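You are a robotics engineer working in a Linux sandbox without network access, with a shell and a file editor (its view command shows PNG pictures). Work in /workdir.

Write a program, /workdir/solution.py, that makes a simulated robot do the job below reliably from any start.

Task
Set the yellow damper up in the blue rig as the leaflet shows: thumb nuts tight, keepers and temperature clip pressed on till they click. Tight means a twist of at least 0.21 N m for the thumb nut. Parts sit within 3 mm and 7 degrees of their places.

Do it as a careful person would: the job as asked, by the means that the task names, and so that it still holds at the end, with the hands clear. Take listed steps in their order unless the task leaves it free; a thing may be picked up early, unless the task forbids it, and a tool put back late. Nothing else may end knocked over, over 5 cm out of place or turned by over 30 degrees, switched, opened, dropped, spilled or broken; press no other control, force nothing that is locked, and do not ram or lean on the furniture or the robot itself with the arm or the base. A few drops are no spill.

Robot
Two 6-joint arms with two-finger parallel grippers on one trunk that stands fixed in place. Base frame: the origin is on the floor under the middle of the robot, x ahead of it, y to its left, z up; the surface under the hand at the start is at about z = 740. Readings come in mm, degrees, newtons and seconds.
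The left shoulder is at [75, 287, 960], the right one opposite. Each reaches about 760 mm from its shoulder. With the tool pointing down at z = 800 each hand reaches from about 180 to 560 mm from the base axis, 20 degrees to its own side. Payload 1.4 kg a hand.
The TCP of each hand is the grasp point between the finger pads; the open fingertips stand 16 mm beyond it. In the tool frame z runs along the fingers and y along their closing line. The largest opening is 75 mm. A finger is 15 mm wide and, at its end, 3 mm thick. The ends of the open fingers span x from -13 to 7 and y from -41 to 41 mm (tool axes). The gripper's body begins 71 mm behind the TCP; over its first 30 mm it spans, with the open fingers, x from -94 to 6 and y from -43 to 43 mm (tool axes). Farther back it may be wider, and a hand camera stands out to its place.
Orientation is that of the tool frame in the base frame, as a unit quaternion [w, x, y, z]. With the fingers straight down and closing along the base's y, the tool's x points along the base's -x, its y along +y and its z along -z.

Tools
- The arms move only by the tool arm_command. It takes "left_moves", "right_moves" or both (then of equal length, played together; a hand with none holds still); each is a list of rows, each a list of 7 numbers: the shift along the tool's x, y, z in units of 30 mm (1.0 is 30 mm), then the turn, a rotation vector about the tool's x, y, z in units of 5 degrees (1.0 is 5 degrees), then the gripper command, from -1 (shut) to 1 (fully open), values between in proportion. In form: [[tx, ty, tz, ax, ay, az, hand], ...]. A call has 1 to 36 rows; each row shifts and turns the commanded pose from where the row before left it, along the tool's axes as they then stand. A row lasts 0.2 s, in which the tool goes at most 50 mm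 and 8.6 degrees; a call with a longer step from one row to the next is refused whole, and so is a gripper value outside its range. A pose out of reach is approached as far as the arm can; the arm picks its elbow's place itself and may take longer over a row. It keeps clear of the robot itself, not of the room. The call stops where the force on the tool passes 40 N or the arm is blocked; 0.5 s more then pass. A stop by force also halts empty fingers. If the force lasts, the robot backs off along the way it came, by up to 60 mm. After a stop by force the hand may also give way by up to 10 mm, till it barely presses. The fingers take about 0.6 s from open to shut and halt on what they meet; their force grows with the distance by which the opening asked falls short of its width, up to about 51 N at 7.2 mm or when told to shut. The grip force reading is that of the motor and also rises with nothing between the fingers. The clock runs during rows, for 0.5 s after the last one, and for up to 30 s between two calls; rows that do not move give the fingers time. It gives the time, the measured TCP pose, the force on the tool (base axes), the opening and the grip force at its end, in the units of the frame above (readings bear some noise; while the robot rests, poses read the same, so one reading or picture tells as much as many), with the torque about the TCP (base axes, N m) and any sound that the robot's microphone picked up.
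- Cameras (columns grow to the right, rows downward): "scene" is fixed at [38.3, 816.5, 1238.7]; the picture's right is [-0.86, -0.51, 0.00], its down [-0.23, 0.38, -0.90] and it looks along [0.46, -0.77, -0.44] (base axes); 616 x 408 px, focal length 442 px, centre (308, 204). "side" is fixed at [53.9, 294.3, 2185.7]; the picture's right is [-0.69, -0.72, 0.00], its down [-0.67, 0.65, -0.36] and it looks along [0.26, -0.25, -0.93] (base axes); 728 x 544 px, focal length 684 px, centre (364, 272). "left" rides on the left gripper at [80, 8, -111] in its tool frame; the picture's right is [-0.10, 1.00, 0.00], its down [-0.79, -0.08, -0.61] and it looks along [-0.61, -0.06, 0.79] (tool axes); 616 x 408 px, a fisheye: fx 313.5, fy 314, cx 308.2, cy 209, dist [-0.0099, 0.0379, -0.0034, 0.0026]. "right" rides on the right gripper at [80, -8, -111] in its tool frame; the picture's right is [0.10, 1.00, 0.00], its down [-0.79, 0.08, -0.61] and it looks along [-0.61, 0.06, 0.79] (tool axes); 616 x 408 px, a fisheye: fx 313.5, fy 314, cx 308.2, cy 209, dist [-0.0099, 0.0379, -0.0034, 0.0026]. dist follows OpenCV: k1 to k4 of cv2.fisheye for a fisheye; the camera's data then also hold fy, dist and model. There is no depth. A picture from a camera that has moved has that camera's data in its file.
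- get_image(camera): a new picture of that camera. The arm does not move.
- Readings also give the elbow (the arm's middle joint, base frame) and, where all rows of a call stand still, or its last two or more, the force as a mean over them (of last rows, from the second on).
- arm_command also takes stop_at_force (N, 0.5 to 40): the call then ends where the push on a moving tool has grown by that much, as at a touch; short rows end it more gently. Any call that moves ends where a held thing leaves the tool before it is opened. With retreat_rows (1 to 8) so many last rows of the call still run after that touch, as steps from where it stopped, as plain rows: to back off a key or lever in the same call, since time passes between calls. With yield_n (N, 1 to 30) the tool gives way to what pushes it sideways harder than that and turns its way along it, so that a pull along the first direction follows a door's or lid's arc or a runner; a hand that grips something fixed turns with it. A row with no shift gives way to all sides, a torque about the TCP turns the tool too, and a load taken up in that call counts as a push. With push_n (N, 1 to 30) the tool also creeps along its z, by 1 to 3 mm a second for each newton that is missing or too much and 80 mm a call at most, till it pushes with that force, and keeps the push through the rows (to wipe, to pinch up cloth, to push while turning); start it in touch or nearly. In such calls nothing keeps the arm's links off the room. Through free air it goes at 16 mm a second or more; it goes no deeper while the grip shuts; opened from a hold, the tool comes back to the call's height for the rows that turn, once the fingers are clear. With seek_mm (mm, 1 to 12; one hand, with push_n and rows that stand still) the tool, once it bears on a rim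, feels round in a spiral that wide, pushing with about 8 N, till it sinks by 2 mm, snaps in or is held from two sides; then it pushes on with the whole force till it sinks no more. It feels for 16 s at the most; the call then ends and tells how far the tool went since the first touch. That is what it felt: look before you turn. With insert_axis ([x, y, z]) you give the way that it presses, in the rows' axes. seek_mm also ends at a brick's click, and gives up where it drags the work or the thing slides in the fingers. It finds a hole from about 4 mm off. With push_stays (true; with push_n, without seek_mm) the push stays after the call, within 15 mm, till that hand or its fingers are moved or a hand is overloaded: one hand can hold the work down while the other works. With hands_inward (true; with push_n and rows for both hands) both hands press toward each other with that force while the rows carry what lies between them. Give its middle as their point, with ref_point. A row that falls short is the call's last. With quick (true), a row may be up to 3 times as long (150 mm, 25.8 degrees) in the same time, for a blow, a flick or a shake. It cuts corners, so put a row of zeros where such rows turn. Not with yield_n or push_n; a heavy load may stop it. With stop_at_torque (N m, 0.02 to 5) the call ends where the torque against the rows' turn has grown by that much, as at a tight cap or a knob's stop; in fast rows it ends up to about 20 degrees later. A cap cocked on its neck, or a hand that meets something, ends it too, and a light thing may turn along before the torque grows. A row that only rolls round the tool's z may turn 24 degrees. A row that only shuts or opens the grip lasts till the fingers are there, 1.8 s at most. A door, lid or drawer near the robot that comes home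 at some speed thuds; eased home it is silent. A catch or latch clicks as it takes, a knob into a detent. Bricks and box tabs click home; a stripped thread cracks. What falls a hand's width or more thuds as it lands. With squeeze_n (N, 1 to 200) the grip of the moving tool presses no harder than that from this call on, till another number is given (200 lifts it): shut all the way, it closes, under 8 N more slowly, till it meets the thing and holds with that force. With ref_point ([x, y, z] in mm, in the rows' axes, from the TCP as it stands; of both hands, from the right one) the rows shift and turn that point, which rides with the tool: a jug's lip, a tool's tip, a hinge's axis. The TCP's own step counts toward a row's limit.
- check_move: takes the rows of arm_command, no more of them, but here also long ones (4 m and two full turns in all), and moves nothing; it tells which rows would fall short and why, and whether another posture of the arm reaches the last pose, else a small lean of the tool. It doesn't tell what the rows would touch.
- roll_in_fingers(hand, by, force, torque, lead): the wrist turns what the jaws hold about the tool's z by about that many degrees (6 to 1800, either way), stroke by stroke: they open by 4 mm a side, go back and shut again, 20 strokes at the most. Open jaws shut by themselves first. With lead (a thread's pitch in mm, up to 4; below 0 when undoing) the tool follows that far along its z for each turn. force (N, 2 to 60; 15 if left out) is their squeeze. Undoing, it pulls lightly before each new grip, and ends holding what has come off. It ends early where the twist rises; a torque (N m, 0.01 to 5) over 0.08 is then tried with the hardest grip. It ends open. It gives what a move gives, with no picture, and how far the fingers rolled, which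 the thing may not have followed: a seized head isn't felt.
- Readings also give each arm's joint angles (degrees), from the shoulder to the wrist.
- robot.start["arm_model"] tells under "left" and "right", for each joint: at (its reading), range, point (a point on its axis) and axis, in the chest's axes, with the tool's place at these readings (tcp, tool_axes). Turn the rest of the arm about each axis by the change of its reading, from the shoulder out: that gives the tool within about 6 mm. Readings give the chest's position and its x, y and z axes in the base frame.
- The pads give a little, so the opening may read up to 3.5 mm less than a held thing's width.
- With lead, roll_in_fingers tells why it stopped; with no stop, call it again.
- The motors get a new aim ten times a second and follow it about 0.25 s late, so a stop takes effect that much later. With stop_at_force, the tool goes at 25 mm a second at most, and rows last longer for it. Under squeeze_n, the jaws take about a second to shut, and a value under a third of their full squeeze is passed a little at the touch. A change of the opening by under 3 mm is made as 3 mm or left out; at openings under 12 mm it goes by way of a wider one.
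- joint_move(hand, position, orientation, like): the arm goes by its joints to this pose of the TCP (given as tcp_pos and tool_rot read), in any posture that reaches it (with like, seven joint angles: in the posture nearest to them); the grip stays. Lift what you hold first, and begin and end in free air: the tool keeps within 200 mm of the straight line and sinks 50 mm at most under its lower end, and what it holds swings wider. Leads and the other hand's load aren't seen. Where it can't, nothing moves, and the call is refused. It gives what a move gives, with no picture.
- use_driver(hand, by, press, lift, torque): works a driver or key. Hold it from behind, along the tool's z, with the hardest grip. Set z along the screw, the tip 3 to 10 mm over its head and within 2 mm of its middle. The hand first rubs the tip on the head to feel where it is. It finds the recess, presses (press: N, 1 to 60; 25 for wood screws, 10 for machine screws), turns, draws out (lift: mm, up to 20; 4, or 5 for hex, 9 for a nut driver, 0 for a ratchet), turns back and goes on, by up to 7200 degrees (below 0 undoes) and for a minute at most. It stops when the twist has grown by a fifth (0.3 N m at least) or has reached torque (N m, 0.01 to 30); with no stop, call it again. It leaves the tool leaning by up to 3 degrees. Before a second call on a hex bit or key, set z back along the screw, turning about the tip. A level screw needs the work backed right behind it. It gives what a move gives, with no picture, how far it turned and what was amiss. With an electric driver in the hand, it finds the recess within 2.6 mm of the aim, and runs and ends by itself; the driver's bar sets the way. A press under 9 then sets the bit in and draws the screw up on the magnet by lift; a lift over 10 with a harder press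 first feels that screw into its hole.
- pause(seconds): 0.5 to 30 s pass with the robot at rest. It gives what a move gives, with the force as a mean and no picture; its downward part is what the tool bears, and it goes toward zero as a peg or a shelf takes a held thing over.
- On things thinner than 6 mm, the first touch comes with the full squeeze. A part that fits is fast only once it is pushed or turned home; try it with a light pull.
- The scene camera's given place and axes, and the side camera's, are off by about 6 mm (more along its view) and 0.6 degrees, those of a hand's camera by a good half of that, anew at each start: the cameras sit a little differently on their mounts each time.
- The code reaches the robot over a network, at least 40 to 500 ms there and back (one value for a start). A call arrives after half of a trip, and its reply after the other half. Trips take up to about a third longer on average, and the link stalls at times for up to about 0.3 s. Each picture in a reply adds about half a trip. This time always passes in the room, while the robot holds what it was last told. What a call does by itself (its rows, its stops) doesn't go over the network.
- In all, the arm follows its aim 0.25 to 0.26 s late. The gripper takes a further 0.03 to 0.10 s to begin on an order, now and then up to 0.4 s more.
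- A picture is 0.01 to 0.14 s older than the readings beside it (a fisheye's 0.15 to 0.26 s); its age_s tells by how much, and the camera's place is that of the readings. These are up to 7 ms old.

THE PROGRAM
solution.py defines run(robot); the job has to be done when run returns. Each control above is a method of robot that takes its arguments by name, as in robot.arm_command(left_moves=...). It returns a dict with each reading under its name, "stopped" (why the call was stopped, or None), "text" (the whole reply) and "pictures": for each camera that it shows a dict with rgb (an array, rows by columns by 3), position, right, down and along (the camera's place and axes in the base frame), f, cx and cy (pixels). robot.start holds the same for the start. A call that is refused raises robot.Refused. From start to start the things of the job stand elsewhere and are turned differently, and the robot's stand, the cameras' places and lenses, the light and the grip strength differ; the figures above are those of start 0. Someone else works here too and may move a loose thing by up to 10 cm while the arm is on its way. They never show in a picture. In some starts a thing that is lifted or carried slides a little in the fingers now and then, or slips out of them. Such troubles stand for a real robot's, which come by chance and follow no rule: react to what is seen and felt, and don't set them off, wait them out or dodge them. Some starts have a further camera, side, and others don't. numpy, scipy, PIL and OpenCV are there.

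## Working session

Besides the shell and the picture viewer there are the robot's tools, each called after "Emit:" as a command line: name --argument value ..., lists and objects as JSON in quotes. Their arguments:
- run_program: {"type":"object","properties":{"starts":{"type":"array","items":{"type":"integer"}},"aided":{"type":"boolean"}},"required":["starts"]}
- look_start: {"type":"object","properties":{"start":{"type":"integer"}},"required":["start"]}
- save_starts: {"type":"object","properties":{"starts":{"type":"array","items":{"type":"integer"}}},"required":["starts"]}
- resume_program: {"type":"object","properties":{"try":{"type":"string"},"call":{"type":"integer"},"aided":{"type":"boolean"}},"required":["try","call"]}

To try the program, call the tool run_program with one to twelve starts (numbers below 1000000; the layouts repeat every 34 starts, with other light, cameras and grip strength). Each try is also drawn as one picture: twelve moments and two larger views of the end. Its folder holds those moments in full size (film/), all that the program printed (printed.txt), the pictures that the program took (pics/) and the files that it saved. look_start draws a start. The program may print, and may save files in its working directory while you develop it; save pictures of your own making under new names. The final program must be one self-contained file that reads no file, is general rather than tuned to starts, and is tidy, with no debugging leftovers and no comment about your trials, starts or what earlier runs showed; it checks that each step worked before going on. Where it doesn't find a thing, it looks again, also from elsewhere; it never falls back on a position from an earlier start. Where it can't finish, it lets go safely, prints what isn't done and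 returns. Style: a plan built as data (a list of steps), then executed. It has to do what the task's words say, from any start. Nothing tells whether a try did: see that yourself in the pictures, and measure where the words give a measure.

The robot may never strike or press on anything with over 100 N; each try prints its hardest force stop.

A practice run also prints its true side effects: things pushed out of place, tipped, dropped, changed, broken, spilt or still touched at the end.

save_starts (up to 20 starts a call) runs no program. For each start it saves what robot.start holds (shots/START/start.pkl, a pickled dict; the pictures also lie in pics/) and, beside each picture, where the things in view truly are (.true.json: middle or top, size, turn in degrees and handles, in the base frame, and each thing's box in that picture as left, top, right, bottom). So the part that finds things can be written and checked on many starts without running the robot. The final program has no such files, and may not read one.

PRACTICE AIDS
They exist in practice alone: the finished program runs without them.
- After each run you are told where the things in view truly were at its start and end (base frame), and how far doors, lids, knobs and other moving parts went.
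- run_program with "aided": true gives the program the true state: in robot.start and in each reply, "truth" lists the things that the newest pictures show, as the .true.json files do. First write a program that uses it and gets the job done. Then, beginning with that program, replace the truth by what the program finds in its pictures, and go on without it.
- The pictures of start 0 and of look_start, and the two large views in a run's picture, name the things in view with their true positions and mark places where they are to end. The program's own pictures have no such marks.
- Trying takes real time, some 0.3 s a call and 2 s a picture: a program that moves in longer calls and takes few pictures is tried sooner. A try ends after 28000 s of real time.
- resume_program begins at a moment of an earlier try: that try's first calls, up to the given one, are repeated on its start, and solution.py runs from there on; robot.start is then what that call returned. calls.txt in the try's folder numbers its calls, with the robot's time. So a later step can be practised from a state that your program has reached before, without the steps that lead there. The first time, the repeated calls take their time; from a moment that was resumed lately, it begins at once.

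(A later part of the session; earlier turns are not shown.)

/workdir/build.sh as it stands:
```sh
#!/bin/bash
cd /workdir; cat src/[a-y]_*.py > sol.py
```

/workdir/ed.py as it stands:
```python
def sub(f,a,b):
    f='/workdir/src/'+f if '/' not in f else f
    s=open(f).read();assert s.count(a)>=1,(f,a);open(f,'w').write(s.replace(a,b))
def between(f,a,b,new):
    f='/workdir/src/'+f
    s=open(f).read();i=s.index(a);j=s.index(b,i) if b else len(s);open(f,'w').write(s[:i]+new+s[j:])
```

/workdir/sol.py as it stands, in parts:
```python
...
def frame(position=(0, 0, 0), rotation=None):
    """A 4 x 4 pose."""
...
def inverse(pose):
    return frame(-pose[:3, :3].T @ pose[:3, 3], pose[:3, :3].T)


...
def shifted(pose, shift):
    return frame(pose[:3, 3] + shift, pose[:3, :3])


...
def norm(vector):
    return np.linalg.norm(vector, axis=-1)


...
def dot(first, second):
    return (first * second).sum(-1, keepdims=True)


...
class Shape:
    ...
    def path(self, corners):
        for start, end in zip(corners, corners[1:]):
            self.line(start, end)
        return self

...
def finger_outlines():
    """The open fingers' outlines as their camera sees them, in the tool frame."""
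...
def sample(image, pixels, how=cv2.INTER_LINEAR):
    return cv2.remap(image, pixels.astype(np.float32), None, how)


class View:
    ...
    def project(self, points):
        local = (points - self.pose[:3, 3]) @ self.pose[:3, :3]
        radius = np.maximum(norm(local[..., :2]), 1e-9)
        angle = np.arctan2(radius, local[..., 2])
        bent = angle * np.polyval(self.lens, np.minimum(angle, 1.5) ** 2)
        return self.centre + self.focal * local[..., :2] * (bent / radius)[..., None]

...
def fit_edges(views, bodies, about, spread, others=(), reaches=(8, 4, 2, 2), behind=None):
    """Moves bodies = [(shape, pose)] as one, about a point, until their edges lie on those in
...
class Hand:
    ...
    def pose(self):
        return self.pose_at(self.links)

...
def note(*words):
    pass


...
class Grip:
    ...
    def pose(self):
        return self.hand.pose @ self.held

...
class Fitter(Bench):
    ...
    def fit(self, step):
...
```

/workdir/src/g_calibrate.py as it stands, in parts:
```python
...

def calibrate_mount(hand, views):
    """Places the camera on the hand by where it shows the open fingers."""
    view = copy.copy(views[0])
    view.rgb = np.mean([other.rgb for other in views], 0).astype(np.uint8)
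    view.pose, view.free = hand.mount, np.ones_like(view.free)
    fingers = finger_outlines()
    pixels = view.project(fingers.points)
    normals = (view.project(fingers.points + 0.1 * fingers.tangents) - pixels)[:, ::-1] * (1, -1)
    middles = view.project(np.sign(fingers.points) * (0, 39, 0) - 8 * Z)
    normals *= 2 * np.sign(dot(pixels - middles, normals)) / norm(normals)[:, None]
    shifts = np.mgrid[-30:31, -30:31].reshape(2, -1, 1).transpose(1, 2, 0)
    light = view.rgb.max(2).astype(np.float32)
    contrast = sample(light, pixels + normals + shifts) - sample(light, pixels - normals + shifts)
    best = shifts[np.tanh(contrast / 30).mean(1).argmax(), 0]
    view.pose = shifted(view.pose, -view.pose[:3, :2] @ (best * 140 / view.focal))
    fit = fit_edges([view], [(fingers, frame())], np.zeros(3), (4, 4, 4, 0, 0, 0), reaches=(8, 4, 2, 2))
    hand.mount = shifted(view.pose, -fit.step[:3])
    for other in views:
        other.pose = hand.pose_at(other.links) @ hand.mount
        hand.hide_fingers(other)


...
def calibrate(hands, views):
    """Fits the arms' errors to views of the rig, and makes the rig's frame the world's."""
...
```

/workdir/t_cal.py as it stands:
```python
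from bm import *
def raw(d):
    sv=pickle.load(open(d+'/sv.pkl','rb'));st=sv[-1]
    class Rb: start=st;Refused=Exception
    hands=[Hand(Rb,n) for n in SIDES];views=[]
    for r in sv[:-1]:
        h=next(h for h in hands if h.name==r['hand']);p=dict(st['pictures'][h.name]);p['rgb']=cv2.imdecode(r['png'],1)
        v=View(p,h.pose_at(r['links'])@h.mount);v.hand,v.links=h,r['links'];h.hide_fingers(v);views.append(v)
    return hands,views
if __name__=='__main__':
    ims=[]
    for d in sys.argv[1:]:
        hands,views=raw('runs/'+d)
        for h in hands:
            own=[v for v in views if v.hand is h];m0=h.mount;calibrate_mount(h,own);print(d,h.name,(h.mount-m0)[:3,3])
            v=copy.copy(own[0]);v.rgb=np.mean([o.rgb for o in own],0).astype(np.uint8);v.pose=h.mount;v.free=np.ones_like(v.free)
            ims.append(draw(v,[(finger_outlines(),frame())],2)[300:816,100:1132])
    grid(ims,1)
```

View /workdir/v/a.png

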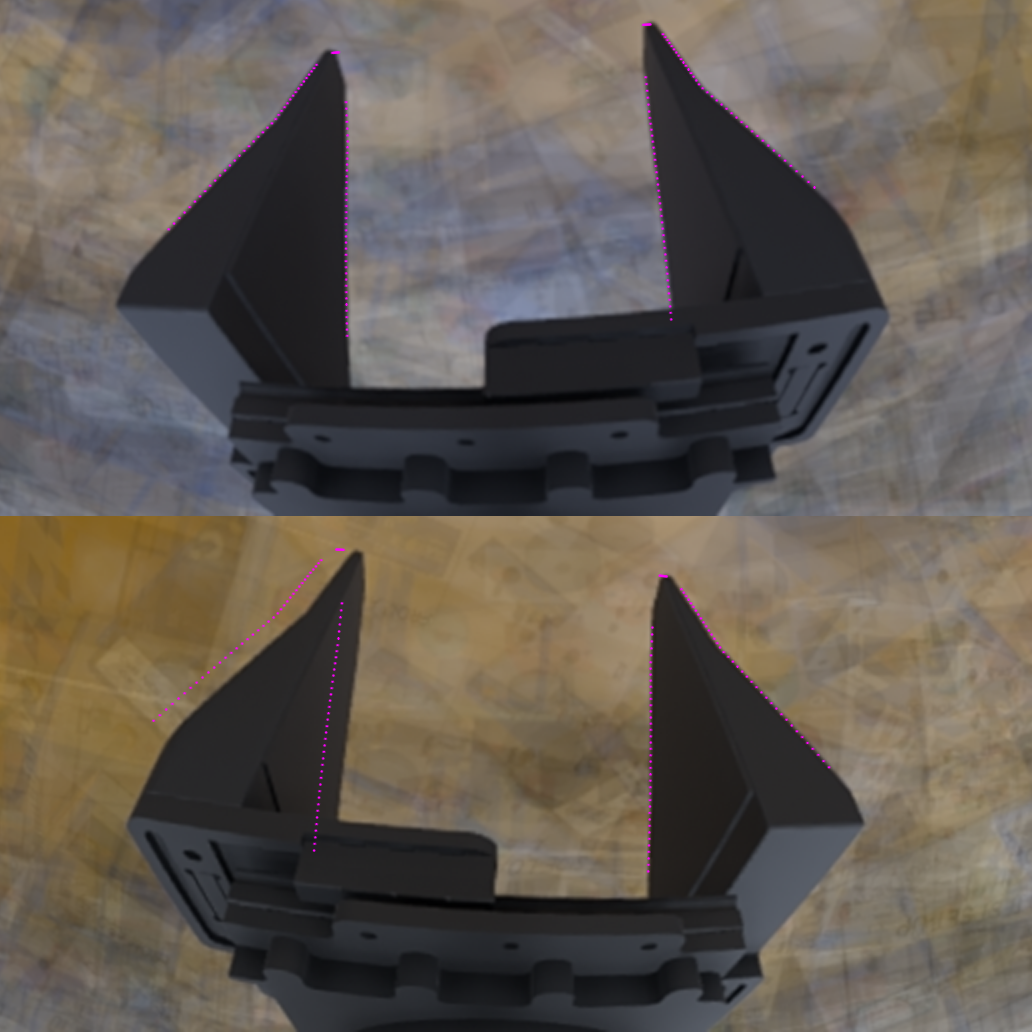

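```bash
cd /workdir && cat > /tmp/p.py <<'E'
import sys;sys.path.insert(0,'/workdir')
from ed import *
between('g_calibrate.py','def calibrate_mount','    fit = fit_edges([view], [(fingers','''def match_fingers(view, fingers):
    """Slides the fingers' outlines over a view. Returns the best score and the camera's pose that goes with it."""
    pixels = view.project(fingers.points)
    normals = (view.project(fingers.points + 0.1 * fingers.tangents) - pixels)[:, ::-1] * (1, -1)
    middles = view.project(np.sign(fingers.points) * (0, 39, 0) - 8 * Z)
    normals *= 2 * np.sign(dot(pixels - middles, normals)) / norm(normals)[:, None]
    shifts = np.mgrid[-40:41, -40:41].reshape(2, -1, 1).transpose(1, 2, 0)
    light = view.rgb.max(2).astype(np.float32)
    contrast = sample(light, pixels + normals + shifts) - sample(light, pixels - normals + shifts)
    scores = np.tanh(contrast / 30).mean(1)
    return scores.max(), shifted(view.pose, -view.pose[:3, :2] @ (shifts[scores.argmax(), 0] * 140 / view.focal))


def calibrate_mount(hand, views):
    """Places the camera on the hand by where it shows the open fingers."""
    view, fingers, matches = copy.copy(views[0]), finger_outlines(), []
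    view.rgb = np.mean([other.rgb for other in views], 0).astype(np.uint8)
    view.free = np.ones_like(view.free)
    for depth in range(-21, 22, 3):
        view.pose = hand.mount @ frame(depth * Z)
        matches.append(match_fingers(view, fingers))
    view.pose = max(matches, key=lambda match: match[0])[1]
''')
sub('g_calibrate.py','''    hand.mount = shifted(view.pose, -fit.step[:3])
''','''    note("mount", fit.support, fit.step, (inverse(hand.mount) @ shifted(view.pose, -fit.step[:3]))[:3, 3])
    hand.mount = shifted(view.pose, -fit.step[:3])
''')
E
python /tmp/p.py; ./build.sh; cat > /tmp/q.py <<'E'
import sys;sys.path.insert(0,'/workdir')
from t_cal import *
out=[]
def pr(*a):
    if a[0]=='mount': out.append('%.2f %s'%(a[1],a[3].round(1)))
    if a[0]=='calibrated': out.append('n%d chi %.0f max %.1f'%(a[1],a[2],np.abs(a[3]).max()))
sol.note=pr
for d in sorted(sum([glob.glob('runs/'+a) for a in sys.argv[1:]],[])):
    out.clear();hands,views=raw(d);calibrate(hands,views);print(d[5:],*out,flush=True)
E
(python /tmp/q.py '048_*' '043_*' > /tmp/a.txt & python /tmp/q.py '046_*' '047_*'> /tmp/b.txt; wait); cat /tmp/a.txt /tmp/b.txt | sed 's/  */ /g'
```

```text
043_start36 0.79 [-2.6 3. 0.7] 0.88 [0.8 1. 1.5] n23 chi 56 max 1.5
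043_start46 0.81 [-2.2 -1.7 -7.4] 0.80 [-1.4 -0.8 1.2] n24 chi 55 max 2.0
043_start49 0.78 [-1.2 4.3 -2.3] 0.76 [-1.4 -2.2 2.1] n23 chi 72 max 1.6
043_start50 0.82 [-0.1 2.2 -3. ] 0.83 [ 1.3 0.7 -6.3] n22 chi 39 max 1.7
043_start52 0.88 [ 1.2 2.2 -7.2] 0.83 [-4.3 0.9 -2.4] n22 chi 46 max 2.1
043_start53 0.86 [ 1.1 -2.8 -1. ] 0.82 [-2.7 -0.1 -6.9] n22 chi 61 max 2.4
043_start54 0.82 [-3.6 -0.4 0.5] 0.80 [ 1.9 -0.4 -6.1] n19 chi 36 max 2.0
043_start55 0.81 [-1.1 1. 4.6] 0.84 [ 0.9 -0.3 -2. ] n20 chi 51 max 1.8
043_start56 0.86 [ 1. -0.7 -4.4] 0.84 [-1.5 4.4 -0.1] n22 chi 50 max 1.4
043_start58 0.80 [ 1.8 -4. 4.9] 0.84 [ 0.2 0.4 -5.8] n22 chi 120 max 3.9
043_start59 0.84 [-1.4 -1.9 -0. ] 0.85 [-2.6 1.8 1.2] n23 chi 67 max 2.7
043_start66 0.71 [4. 0.2 0.1] 0.81 [-0.1 -6.6 1.8] n21 chi 48 max 1.6
048_start104 0.87 [ 0. -0.3 -4.2] 0.85 [-2.2 1.7 -4.5] n23 chi 56 max 1.6
048_start107 0.78 [-0.4 -2.3 -0.9] 0.77 [3.8 2.2 0.4] n22 chi 57 max 2.5
048_start108 0.84 [ 3.3 -3.1 3.2] 0.83 [-2.6 1.4 4.1] n23 chi 54 max 1.6
048_start110 0.81 [-3.5 5.2 2.8] 0.84 [-0.6 0.7 1.8] n22 chi 46 max 1.5
048_start111 0.81 [ 4.4 0.2 -0.4] 0.80 [ 3.2 3.2 -1.1] n21 chi 52 max 1.2
048_start112 0.81 [ 2.2 -0.5 -2.5] 0.80 [-0.3 3. -3. ] n22 chi 44 max 1.8
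048_start113 0.82 [-0.3 -2.2 5.5] 0.83 [ 1.3 -3. -9.1] n22 chi 45 max 1.8
048_start114 0.80 [ 5.8 1.5 -2.1] 0.85 [ 1.8 -1.2 -13.1] n24 chi 55 max 2.2
048_start115 0.85 [ 0.3 -5.4 2.8] 0.79 [ 3.5 -2. 2.8] n22 chi 48 max 1.3
048_start116 0.76 [ 1.4 0.1 -1.6] 0.83 [-1.6 -4. 3.9] n22 chi 65 max 1.3
048_start117 0.84 [ 0.8 -1.8 -12.1] 0.85 [0. 1.5 4. ] n23 chi 55 max 1.5
048_start118 0.81 [ 0.2 -2.2 6.5] 0.84 [ 0.7 -1.7 1.4] n22 chi 44 max 1.9
046_start68 0.85 [ 3.4 -1.6 -1.2] 0.73 [-0.2 -7.2 2.2] n22 chi 65 max 1.8
046_start74 0.83 [0.2 0.2 5. ] 0.85 [ 0.2 -1.5 -6.1] n23 chi 49 max 1.5
046_start75 0.78 [0.6 2.5 4.6] 0.80 [-0.9 -1.5 -5. ] n20 chi 48 max 1.6
046_start77 0.88 [ 0.6 -0.2 1.2] 0.79 [1.9 0.4 0.8] n21 chi 39 max 1.4
046_start81 0.79 [2.7 0. 1.2] 0.86 [-1.6 1.4 3.5] n22 chi 48 max 1.3
046_start82 0.78 [-2.4 1.1 -2.1] 0.86 [-0.2 3.4 -1.9] n22 chi 60 max 1.2
046_start85 0.69 [ 0.8 -0.8 -3.8] 0.78 [ 0.4 -1. 0.7] n21 chi 44 max 1.4
046_start91 0.83 [ 1.3 -1.4 0.5] 0.81 [-4.7 -4. 0.5] n20 chi 37 max 1.6
046_start94 0.82 [ 2.8 -2.3 0.9] 0.86 [-0.7 1.1 8. ] n20 chi 50 max 1.6
046_start95 0.87 [-1.2 0.5 1.1] 0.85 [-1.4 -2.6 -0.1] n21 chi 45 max 2.3
046_start98 0.87 [ 0.8 -4. 1.4] 0.78 [ 1.4 -3. 3.3] n20 chi 42 max 1.2
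046_start99 0.74 [ 5.5 -1.2 6.3] 0.76 [-3.1 -0.5 -1.4] n20 chi 46 max 1.6
047_start100 0.87 [ 3.6 -1.6 4.8] 0.84 [-0.1 -2.4 1.7] n21 chi 50 max 1.5
047_start101 0.85 [-0.5 -3.6 -4.1] 0.78 [-0.5 5.9 8.1] n22 chi 49 max 1.3
047_start102 0.81 [ 0.9 -2.6 -2. ] 0.85 [ 4.5 -2.5 -4.6] n22 chi 51 max 1.6
047_start103 0.82 [ 3.9 -0.8 1.1] 0.84 [-0.7 2.3 -1.3] n18 chi 65 max 1.8
047_start104 0.87 [ 0. -0.3 -4.2] 0.85 [-2.2 1.7 -4.5] n23 chi 52 max 1.6
047_start105 0.82 [-3.9 3.3 -8.3] 0.86 [-1. 1.3 -3.5] n22 chi 46 max 0.9
047_start106 0.83 [-2.2 -1.6 -1. ] 0.86 [ 4.1 -2.6 -2.2] n21 chi 54 max 1.6
047_start107 0.78 [-0.4 -2.3 -0.9] 0.77 [3.8 2.2 0.4] n22 chi 60 max 2.5
047_start108 0.83 [ 3.3 -3.1 3.2] 0.83 [-2.6 1.4 4.1] n23 chi 56 max 1.6
047_start109 0.80 [-0.6 1.3 3.1] 0.79 [-1.1 1.9 3.7] n20 chi 38 max 1.6
047_start110 0.81 [-3.5 5.2 2.8] 0.84 [-0.5 0.7 1.8] n22 chi 44 max 1.3
047_start111 0.81 [ 4.4 0.2 -0.4] 0.80 [ 3.2 3.2 -1.1] n21 chi 45 max 1.6
```

```bash
cd /workdir && ls && wc -l src/*
```

```text
__pycache__
ba.py
ba2.py
bm.py
build.sh
c1.py
c1x.py
c2.py
c3.py
c4.py
c5.py
cl.sh
col.py
cr.py
crop.py
ct.py
cu.py
cz.py
cz2.py
d1.py
d2.py
d3.py
d4.py
dev.py
drops.py
dv.py
e.py
e1.py
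e10.py
e11.py
e12.py
e13.py
e14.py
e15.py
e16.py
e17.py
e2.py
e3.py
e9.py
ed.py
ex.py
f1.py
fv.py
g1.py
g2.py
g3.py
g4.py
g5.py
g6.py
g7.py
h1.py
hc.py
hr.py
id1.py
id2.py
k0.py
k1.py
kin.py
kp.py
l1.py
lg.sh
lib_cam.py
lint.py
lp.py
m1.py
m2.py
mk.py
mv.py
mvs.py
o1.py
off.py
opt_look.py
p1.py
p2.py
p3.py
p4.py
p5.py
p6.py
pics
pl.py
plot.py
r1.py
r2.py
r3.py
runs
s1.py
s2.py
s3.py
sh.py
shots
sol.py
sol_046.py
solution.py
src
src_bak1
src_bak2
src_bak3
src_bak4
src_bak5
src_bak6
src_bak7
src_bak8
st.py
start0
t0.py
t1.py
t2.py
t3.py
t4.py
t5.py
t9.py
t_blk.py
t_cal.py
t_conf.py
t_d.py
t_f.py
t_f2.py
t_f3.py
t_flip.py
t_held.py
t_hops.py
t_k.py
t_k2.py
t_los.py
t_n.py
t_n2.py
t_none.py
t_r.py
t_s.py
t_s0.py
t_s3.py
t_slid.py
t_v.py
t_w2.py
t_why.py
v
vw.py
    80 src/a_geom.py
   108 src/b_arm.py
   141 src/c_shape.py
    77 src/d_models.py
   209 src/d_parts.py
   158 src/e_view.py
   227 src/f_hand.py
   129 src/g_calibrate.py
   209 src/h_find.py
   256 src/i_plan.py
    52 src/j_steps.py
   176 src/k_bench.py
   480 src/l_fitter.py
    11 src/m_run.py
  2313 total
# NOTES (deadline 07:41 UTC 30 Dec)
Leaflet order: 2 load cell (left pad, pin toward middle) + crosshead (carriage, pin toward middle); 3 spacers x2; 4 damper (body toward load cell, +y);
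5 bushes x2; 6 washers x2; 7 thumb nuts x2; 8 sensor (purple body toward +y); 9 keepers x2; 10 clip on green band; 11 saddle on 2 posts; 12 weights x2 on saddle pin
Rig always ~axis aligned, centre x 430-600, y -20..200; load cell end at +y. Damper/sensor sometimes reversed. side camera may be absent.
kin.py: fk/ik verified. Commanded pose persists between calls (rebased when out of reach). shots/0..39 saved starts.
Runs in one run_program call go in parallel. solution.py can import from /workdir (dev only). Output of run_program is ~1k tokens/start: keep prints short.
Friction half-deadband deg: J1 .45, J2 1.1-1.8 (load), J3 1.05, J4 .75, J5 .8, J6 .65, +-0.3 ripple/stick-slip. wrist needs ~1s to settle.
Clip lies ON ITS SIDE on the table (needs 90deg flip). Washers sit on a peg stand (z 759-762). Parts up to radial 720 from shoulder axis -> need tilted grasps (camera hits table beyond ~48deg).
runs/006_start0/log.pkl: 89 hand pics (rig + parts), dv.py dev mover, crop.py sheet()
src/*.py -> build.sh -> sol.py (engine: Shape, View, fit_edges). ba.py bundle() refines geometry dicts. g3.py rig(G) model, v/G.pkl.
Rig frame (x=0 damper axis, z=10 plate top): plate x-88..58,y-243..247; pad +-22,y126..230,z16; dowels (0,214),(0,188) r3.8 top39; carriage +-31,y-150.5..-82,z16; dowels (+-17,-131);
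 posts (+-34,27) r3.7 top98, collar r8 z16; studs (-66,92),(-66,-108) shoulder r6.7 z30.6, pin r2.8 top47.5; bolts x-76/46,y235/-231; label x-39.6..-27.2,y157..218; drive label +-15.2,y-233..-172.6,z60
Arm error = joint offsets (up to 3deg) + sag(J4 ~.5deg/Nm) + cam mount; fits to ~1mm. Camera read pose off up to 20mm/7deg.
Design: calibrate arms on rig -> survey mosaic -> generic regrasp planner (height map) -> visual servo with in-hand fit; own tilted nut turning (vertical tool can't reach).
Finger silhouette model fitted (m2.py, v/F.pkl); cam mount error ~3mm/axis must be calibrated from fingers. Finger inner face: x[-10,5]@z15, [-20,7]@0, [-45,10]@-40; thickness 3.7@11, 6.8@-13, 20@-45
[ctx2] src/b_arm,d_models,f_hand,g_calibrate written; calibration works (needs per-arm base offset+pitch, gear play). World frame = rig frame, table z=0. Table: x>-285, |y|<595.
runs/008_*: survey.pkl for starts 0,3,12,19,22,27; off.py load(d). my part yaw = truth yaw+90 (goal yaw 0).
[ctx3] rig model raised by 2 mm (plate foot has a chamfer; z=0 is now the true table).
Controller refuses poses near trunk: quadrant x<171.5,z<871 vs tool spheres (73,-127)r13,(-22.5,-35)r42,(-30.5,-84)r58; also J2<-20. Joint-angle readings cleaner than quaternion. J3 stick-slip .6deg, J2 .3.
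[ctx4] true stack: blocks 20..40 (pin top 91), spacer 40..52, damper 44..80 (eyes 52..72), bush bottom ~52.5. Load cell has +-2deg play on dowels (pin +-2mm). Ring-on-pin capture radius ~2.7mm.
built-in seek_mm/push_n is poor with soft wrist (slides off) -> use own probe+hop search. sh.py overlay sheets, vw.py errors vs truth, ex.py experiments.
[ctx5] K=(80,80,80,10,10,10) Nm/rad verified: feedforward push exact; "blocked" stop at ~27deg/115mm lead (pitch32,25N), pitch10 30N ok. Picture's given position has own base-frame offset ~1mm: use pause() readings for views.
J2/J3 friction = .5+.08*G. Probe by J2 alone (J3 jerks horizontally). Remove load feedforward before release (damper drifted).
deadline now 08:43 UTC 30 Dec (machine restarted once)
```

```bash
cd /workdir && cat src/i_plan.py src/j_steps.py
```

```text
# ---------------------------------------------------------------- planning grasps and routes

GAP = 5.0  # between an open finger and its part
FIELD = np.array([[-420, 420], [-760, 760]])
REGRASP_COST, TIPPING_COST = 12.0, 60.0
CRAMPED = 1000.0  # the cost of a grasp in which the gripper's body may brush something


class Terrain:
    """How high things stand over each square millimetre of the table."""

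    def __init__(self, bodies):
        self.heights = np.zeros(np.ptp(FIELD, axis=1), np.float32)
        for shape, pose in bodies:
            points = apply(pose, skin_of(shape, 2.5 if shape in (LEAFLET.shape, PEDESTAL) else 0.9))
            np.maximum.at(self.heights, self.index(points), points[:, 2])
        self.grown = {}

    def index(self, points):
        return tuple(np.clip(points[..., axis] - low + 0.5, 0, high - low - 1).astype(np.int32)
                     for axis, (low, high) in enumerate(FIELD))

    def within(self, radius):
        """The greatest height within a radius of each cell."""
        if radius not in self.grown:
            span = np.arange(-int(radius), int(radius) + 1)
            disc = np.hypot(span, span[:, None]) <= radius if radius < 15 else np.ones((len(span),) * 2)
            self.grown[radius] = cv2.dilate(self.heights, disc.astype(np.uint8))
        return self.grown[radius]

    def headroom(self, points, radius):
        """How far sets of points (..., n, 3) are above everything within a radius."""
        return (points[..., 2] - self.within(radius)[self.index(points)]).min(-1)

    def free_spots(self, room, count):
        """Places spread over the near part of the table that have that much room about them."""
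        spots = cells([(-240, 60), (-440, 441)], 0.0, 20).reshape(-1, 3)
        rooms = cv2.distanceTransform((self.heights < 1).astype(np.uint8), cv2.DIST_L2, 5)[self.index(spots)]
        merits, chosen = np.where(rooms > room, np.minimum(rooms, room + 30) - np.abs(spots[:, 1]) / 8, -np.inf), []
        while len(chosen) < count and np.isfinite(merits.max()):
            chosen.append(spots[merits.argmax()])
            merits[norm(spots - chosen[-1]) < 75] = -np.inf
        return chosen


def arm_room(hand, joints, terrain):
    """How far the wrist and forearm stay from everything on the table."""
    points = apply(hand.base, skeleton(hand.side, joints + hand.offsets)[1])
    elbow, cuff, wrist = np.moveaxis(points[..., 2:5, :], -2, 0)
    spine = np.stack([wrist, cuff, 0.7 * cuff + 0.3 * elbow, 0.4 * cuff + 0.6 * elbow], -2)
    return terrain.headroom(spine, 50) - 50


def finger_points(widths, gap=GAP):
    """Points (..., n, 3) that bound the fingers between shut on these widths and open."""
    half = np.asarray(widths)[..., None, None] / 2 * Y
    finger = np.concatenate([INNER_FACE + half, OUTER_FACE + half + gap * Y], -2)
    return np.concatenate([finger, finger * (1, -1, 1)], -2)


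def carried(poses, points):
    return points @ np.swapaxes(poses[..., :3, :3], -1, -2) + poses[..., None, :3, 3]


class Grasps:
    def __init__(self, kind, poses, widths, costs):
        copies = np.array([flat(0, 0, 0, yaw) for yaw in np.arange(0, 360, 360 / kind.symmetry)])
        self.poses = copies[:, None] @ np.array(poses)  # of the tool in the part's frame: (copies, grasps, 4, 4)
        self.widths, self.costs = np.array(widths), np.array(costs)


@functools.cache
def grasps_of(kind, rescue):
    ways, poses, widths, costs = kind.holds + kind.rescues * rescue, [], [], []
    for (point, axis, width, cost, spot), swing in itertools.product(ways, range(0, 360, 5)):
        along = turn(axis, swing) @ np.cross(axis, np.cross(axis, Y if abs(axis[2]) > 0.9 else Z))
        along /= norm(along)
        pose = frame(point, np.c_[np.cross(axis, along), axis, along]) @ frame(-spot)
        if rescue or min(rest[2, :3] @ along for rest in kind.rests) < -0.35:
            hand = np.vstack([finger_points(width + 2 * GAP, 0), HOUSING])
            if kind.shape.distance(apply(pose, hand)).min() > 3:
                poses.append(pose), widths.append(width), costs.append(cost)
    return Grasps(kind, poses, widths, costs)


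def grasp_costs(hand, grasps, pose, terrain, lift=15, push=0):
    """What each grasp costs on a part at a pose: infinite where the hand can't get there and lift it.
    push: the newtons with which the part has to be pressed down."""
    tools = pose @ grasps.poses
    costs = np.full(tools.shape[:2], np.inf)
    chosen = np.nonzero((tools[..., 2, 2] < -0.36) & (np.abs(tools[..., 2, 1]) < 0.62))
    tools = tools[chosen]
    joints = hand.joints_for(tools)
    room = np.minimum(slack(joints), slack(hand.joints_for(tools + (frame(lift * Z) - frame()))) + 3)
    room = np.minimum(room, trunk_gap(forward(hand.side, joints)) / 2 - 1)
    keep = room > 3
    keep[keep] = arm_room(hand, joints[keep], terrain) > 5
    keep[keep] = terrain.headroom(carried(tools[keep], HOUSING), 1.5) > 0
    tools, joints, room, chosen = tools[keep], joints[keep], room[keep], tuple(index[keep] for index in chosen)
    fingers = carried(tools.astype(np.float32), finger_points(grasps.widths[chosen[1]]).astype(np.float32))
    pitch = np.degrees(np.arcsin(tools[:, 2, 0]))
    cost = 40 / (room - 1) + (joints[:, 5] / 100) ** 2 + np.maximum(12.5 - joints[:, 2] / 4, 0) ** 2
    cost += ((pitch + 12) / 25) ** 2 + 30 * np.maximum(np.abs(tools[:, 2, 1]) - 0.42, 0)
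    origins = np.linalg.inv(grasps.poses[chosen])[:, :3, 3]
    cost += 2 * (push * np.abs(leads_to_press(hand.side, joints + hand.offsets, origins)).max(-1) / MOST_LEAD) ** 3
    housings = carried(tools, HOUSING)
    for radius, height, penalty in ((6, 3, CRAMPED), (11, 3, 20), (18, 8, 3)):
        cost += penalty * (terrain.headroom(housings, radius) < height)
    for radius, penalty in ((0, np.inf), (1.5, 6), (3, 3), (5, 1.5), (8, 0.5)):
        cost += np.where(terrain.headroom(fingers, radius) > 1.2, 0, penalty)
    costs[chosen] = cost
    return costs


def strokes(costs):
    """For the costs (..., copies, grasps) on a nut: the cost and the degrees of the best clockwise stroke from each."""
    worst = np.maximum.accumulate([np.roll(costs, count, -2) for count in range(9)])[1:]
    totals = np.moveaxis(worst, 0, -1) + 24 / np.arange(1, 9)
    return totals.min(-1) - 3, (totals.argmin(-1) + 1) * 360 / ROUND


@dataclass
class Transfer:
    hand: Hand
    grasp: np.ndarray   # the tool's pose in the part's frame
    width: float
    target: np.ndarray  # the part's pose when it is let go
    final: bool
    stroke: float       # how far the hand can turn it there
    cost: float


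def resting_places(thing, rests, terrain, spots):
    """Poses in which a thing can be set down on the table in one of these rests, at these spots or at free ones."""
    skin = skin_of(thing.kind.shape, 4.0)
    free = terrain.free_spots(min(thing.kind.shape.reach, 25) + 10, 9 - len(rests) * thing.tumbled)
    for spot, rest in itertools.product([spot * (1, 1, 0) for spot in spots] + free, rests):
        for yaw in np.arange(0, thing.kind.period(rest), 15 if len(rests) < 3 else 30):
            pose = flat(*spot, yaw) @ rest
            points = apply(pose, skin)
            if terrain.within(8)[terrain.index(points)].max() < 1 and points[:, 0].min() > TOP[0, 0] + 15:
                yield pose


def tippings(thing):
    """A tumbled thing turned part of the way up, just over the table: let go so, it falls the rest of the way."""
    axis = np.cross(thing.pose[:3, 2], Z)
    axis = axis / norm(axis) if norm(axis) > 0.3 else thing.pose[:3, 1]
    return [shifted(lying(thing.kind.shape, turn(axis, degrees) @ thing.pose[:3, :3]), 3 * Z)
            for degrees in (90, 78, 66, 54) if degrees < tilt_of(thing.pose) + 10]


def detours(thing):
    """The ways to set a thing down on its way, each as: its poses on the table, the cost of the best plan so far
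    above which they are worth trying, and the cost of going on from there where that can't be planned ahead."""
    yield thing.kind.rests, REGRASP_COST + 6, np.inf
    if thing.tumbled:
        yield tippings(thing), TIPPING_COST, TIPPING_COST
        yield [lying(thing.kind.shape, thing.pose[:3, :3])], 4 * TIPPING_COST, np.inf


def goal_costs(hand, grasps, step, terrain):
    """What each grasp costs where the step ends, and how far it can turn the part there."""
    costs = grasp_costs(hand, grasps, shifted(step.goal, step.drop * Z), terrain,
                        step.entry - step.seat[2] - step.drop + 8, 30 * (step.finish == "click"))
    costs += 38 * np.maximum(-grasps.poses[..., 2, 0] - 0.58, 0)  # so pitched, the camera sees the part edge-on
    return strokes(costs) if step.finish == "screw" else (costs, np.zeros_like(costs))


def spins(thing):
    """The poses that are all the same for a thing, but offer different grasps."""
    return [thing.pose @ flat(0, 0, 0, yaw) for yaw in ((0, 5, 10) if thing.spin == 0 else (0,))]


def plan_transfer(hands, thing, step, terrain, shunned=(), aside=False, rescue=False):
    """The first move of the cheapest way to bring a thing to its goal, by way of the table if need be.
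    shunned: (hand, tool pose) of grasps that have failed. aside: it has to go to a free place first.
    rescue: it may be held in any way at all."""
    grasps = grasps_of(thing.kind, rescue or thing.tumbled)

    def costs_at(pose):
        return np.array([grasp_costs(hand, grasps, pose, terrain) for hand in hands])

    thing.pose = min(spins(thing), key=lambda pose: (costs_at(pose) + grasps.costs).min())
    start = costs_at(thing.pose)
    for hand, tool in shunned:
        alike = np.einsum("sgij,ij->sg", (thing.pose @ grasps.poses)[..., :3, :3], tool[:3, :3]) > 2.9
        start[hands.index(hand)] += 4 * alike
    last_costs, stroke_angles = np.swapaxes([goal_costs(hand, grasps, step, terrain) for hand in hands], 0, 1)
    targets, ends, onward = [step.goal], last_costs.min(1)[None], np.zeros(1)
    spots = [] if aside else [thing.middle if thing.tumbled else thing.pose[:3, 3]]
    for rests, bearable, afterwards in () if step.carries(thing) else detours(thing):
        if aside or (ends + onward[:, None, None] + start.min(1) + grasps.costs).min() > bearable:
            places = list(resting_places(thing, rests, terrain, spots))
            targets, ends = targets + places, np.array([*ends, *(costs_at(place).min(1) for place in places)])
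            onward = np.r_[onward, [afterwards + tilt_of(place) for place in places]]
            steady = np.isinf(onward)
            for _ in range(3):
                by_grasp = (ends + onward[:, None, None]).min(0) + grasps.costs
                onward[steady] = REGRASP_COST + (ends[steady] + by_grasp).min((1, 2), initial=np.inf)
    onward[0] = np.inf if aside else 0
    totals = ends + onward[:, None, None] + start.min(1) + grasps.costs
    target, hand, grasp = np.unravel_index(totals.argmin(), totals.shape)
    if not np.isfinite(totals.min()):
        return None
    copies = [costs[hand, :, grasp].argmin() for costs in (start, costs_at(targets[target]) if target else last_costs)]
    first, last = grasps.poses[copies, grasp]
    return Transfer(hands[hand], first, grasps.widths[grasp], targets[target] @ last @ inverse(first), target == 0,
                    stroke_angles[hand, copies[1], grasp], totals.min())


def pick_cost(hands, thing, terrain, rescue=False):
    """What the easiest grasp on a thing costs."""
    grasps = grasps_of(thing.kind, rescue or thing.tumbled)
    return min((grasp_costs(hand, grasps, pose, terrain) + grasps.costs).min()
               for hand in hands for pose in spins(thing))


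def approach(thing, transfer):
    """The line along which a hand backs off from a grasp, and how far it has to go to clear the thing."""
    tool = thing.pose @ transfer.grasp
    line = (Z - tool[:3, 2]) / norm(Z - tool[:3, 2])
    fingers = apply(tool, finger_points(transfer.width + 2 * GAP, 0))
    return line, max([14] + [far + 2 for far in range(12, 70, 2) if thing.distance(fingers + far * line).min() < 6])


def route(hand, end, points, terrain):
    """Joint angles that take the hand from where it is to a pose, lifting points (tool frame) over everything."""
    blend = np.r_[np.zeros(4), np.linspace(0, 1, 25), np.ones(4)]
    start, goal = hand.joints_for(hand.pose), hand.joints_for(end)
    poses = hand.pose_at(start + blend[:, None] * (goal - start))
    ramps = np.clip(np.minimum(np.arange(len(blend)), np.arange(len(blend))[::-1]) / 4, 0, 1)
    for _ in range(3):
        poses[:, 0, 3] += ramps * np.maximum(14 - trunk_gap(forward(hand.side, hand.joints_for(poses))), 0)
    rooms = np.minimum(terrain.headroom(carried(poses, points), 22), arm_room(hand, hand.joints_for(poses), terrain))
    lifts = np.maximum(18 - rooms, 0)
    poses[:, 2, 3] += ramps * np.max(lifts - 400 * np.abs(blend - blend[:, None]), 1)
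    path = np.clip(hand.joints_for(hand.within_reach(poses)), LOWEST + 3, HIGHEST - 3)
    return paced(hand.side, [hand.joints, *path[1:-1], goal])


def viewpoints(hand, point, terrain, distance=170.0):
    """Tool poses from which the hand's camera has a point in the clear part of its picture."""
    sight = hand.mount[:3, :3] @ turn(X, 17) @ Z
    tools = np.array([frame(point, pointing(heading(hand.side, apply(inverse(hand.base), point)) + yaw, pitch))
                      for yaw in range(-105, 106, 15) for pitch in range(-30, 51, 10)])
    tools = tools @ frame(-hand.mount[:3, 3] - distance * sight)
    joints = hand.joints_for(tools)
    clear = terrain.headroom(carried(tools, np.vstack([finger_points(FULL_OPENING, 0), HOUSING])), 22) > 12
    clear &= (arm_room(hand, joints, terrain) > 15) & (joints[:, 2] > BENT + 6)
    eyes = (tools @ hand.mount)[:, :3, 3]
    lines = point + np.linspace(0.25, 1, 40)[:, None] * (eyes[:, None] - point)
    clear &= (slack(joints) > 5) & (trunk_gap(forward(hand.side, joints)) > 12)
    return tools[clear & (terrain.headroom(lines, 3) > 0)]


# ---------------------------------------------------------------- the plan

@dataclass(frozen=True, eq=False)
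class Step:
    label: str
    kind: Kind
    seat: tuple        # where the part's origin ends on the rig
    entry: float       # the origin's height at which the part meets its pins
    bases: tuple = ()  # the parts that carry it, if the rig itself doesn't
    drop: float = 0.0  # how far over its seat it may be let go
    finish: str = "rest"  # or "click", or "screw"
    play: float = 3.0  # how far off its pins' middles it may lie
    stride: float = 2.0  # how far apart the places are at which its pins are felt for

    @property
    def goal(self):
        return flat(*self.seat)

    def carries(self, thing, depth=-1):
        """Whether a thing is on this step's pins, by that depth at the least."""
        if thing.kind is not self.kind or tilt_of(thing.pose) > 12:
            return False
        off, highest = thing.eyes - apply(self.goal, self.kind.eyes), self.entry - self.seat[2] - depth
        return norm(off[:, :2]).max() < 8 and -4 < off[:, 2].min() and off[:, 2].max() < highest


PINS = ((LOAD_CELL, (0, 147)), (CROSSHEAD, (0, -103)))
STUDS = (("left", (-66, 92)), ("right", (-66, -108)))
STEPS = [
    Step("load cell on its pad", LOAD_CELL, (0, 147, 20), 42, stride=1.3),
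    Step("crosshead on the carriage", CROSSHEAD, (0, -103, 20), 42, stride=1.3),
    *(Step(f"spacer on the {base.name} pin", SPACER, (*pin, 40), 91, (base,), 2) for base, pin in PINS),
    Step("damper on both pins", DAMPER, (0, 22, 44), 83, (LOAD_CELL, CROSSHEAD), play=6.5),
    *(Step(f"bush in the eye on the {base.name} pin", BUSH, (*pin, 52.8), 91, (base,), 6) for base, pin in PINS),
    *(Step(f"washer on the {base.name} pin", WASHER, (*pin, 80), 91, (base,), 3) for base, pin in PINS),
    *(Step(f"thumb nut tight on the {base.name} pin", NUT, (*pin, 83), 91, (base,), 0, "screw") for base, pin in PINS),
    Step("sensor on its studs", SENSOR, (-66, -8, 30), 45.5, stride=1.3),
    *(Step(f"keeper on the {name} stud", KEEPER, (*stud, 42), 50.5, (), 0, "click", stride=1.2)
      for name, stud in STUDS),
    Step("temperature clip on the green band", CLIP, (0, 87, 54), 72, (DAMPER,), 0, "click", stride=1.3),
    Step("saddle on its posts", SADDLE, (0, 27, 80), 101.5, stride=1.3),
    Step("first weight on the saddle", WEIGHT, (0, 27, 92), 125, (SADDLE,)),
    Step("second weight on the saddle", WEIGHT, (0, 27, 106), 125, (SADDLE,)),
]
TO_FIND = [LEAFLET, DAMPER, STAND, SENSOR, SADDLE, LOAD_CELL, CROSSHEAD, WEIGHT, WEIGHT, CLIP,
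           NUT, NUT, SPACER, SPACER, BUSH, BUSH, KEEPER, KEEPER, WASHER, WASHER]


def step_for(kind):
    return next(step for step in STEPS if step.kind is kind)
```

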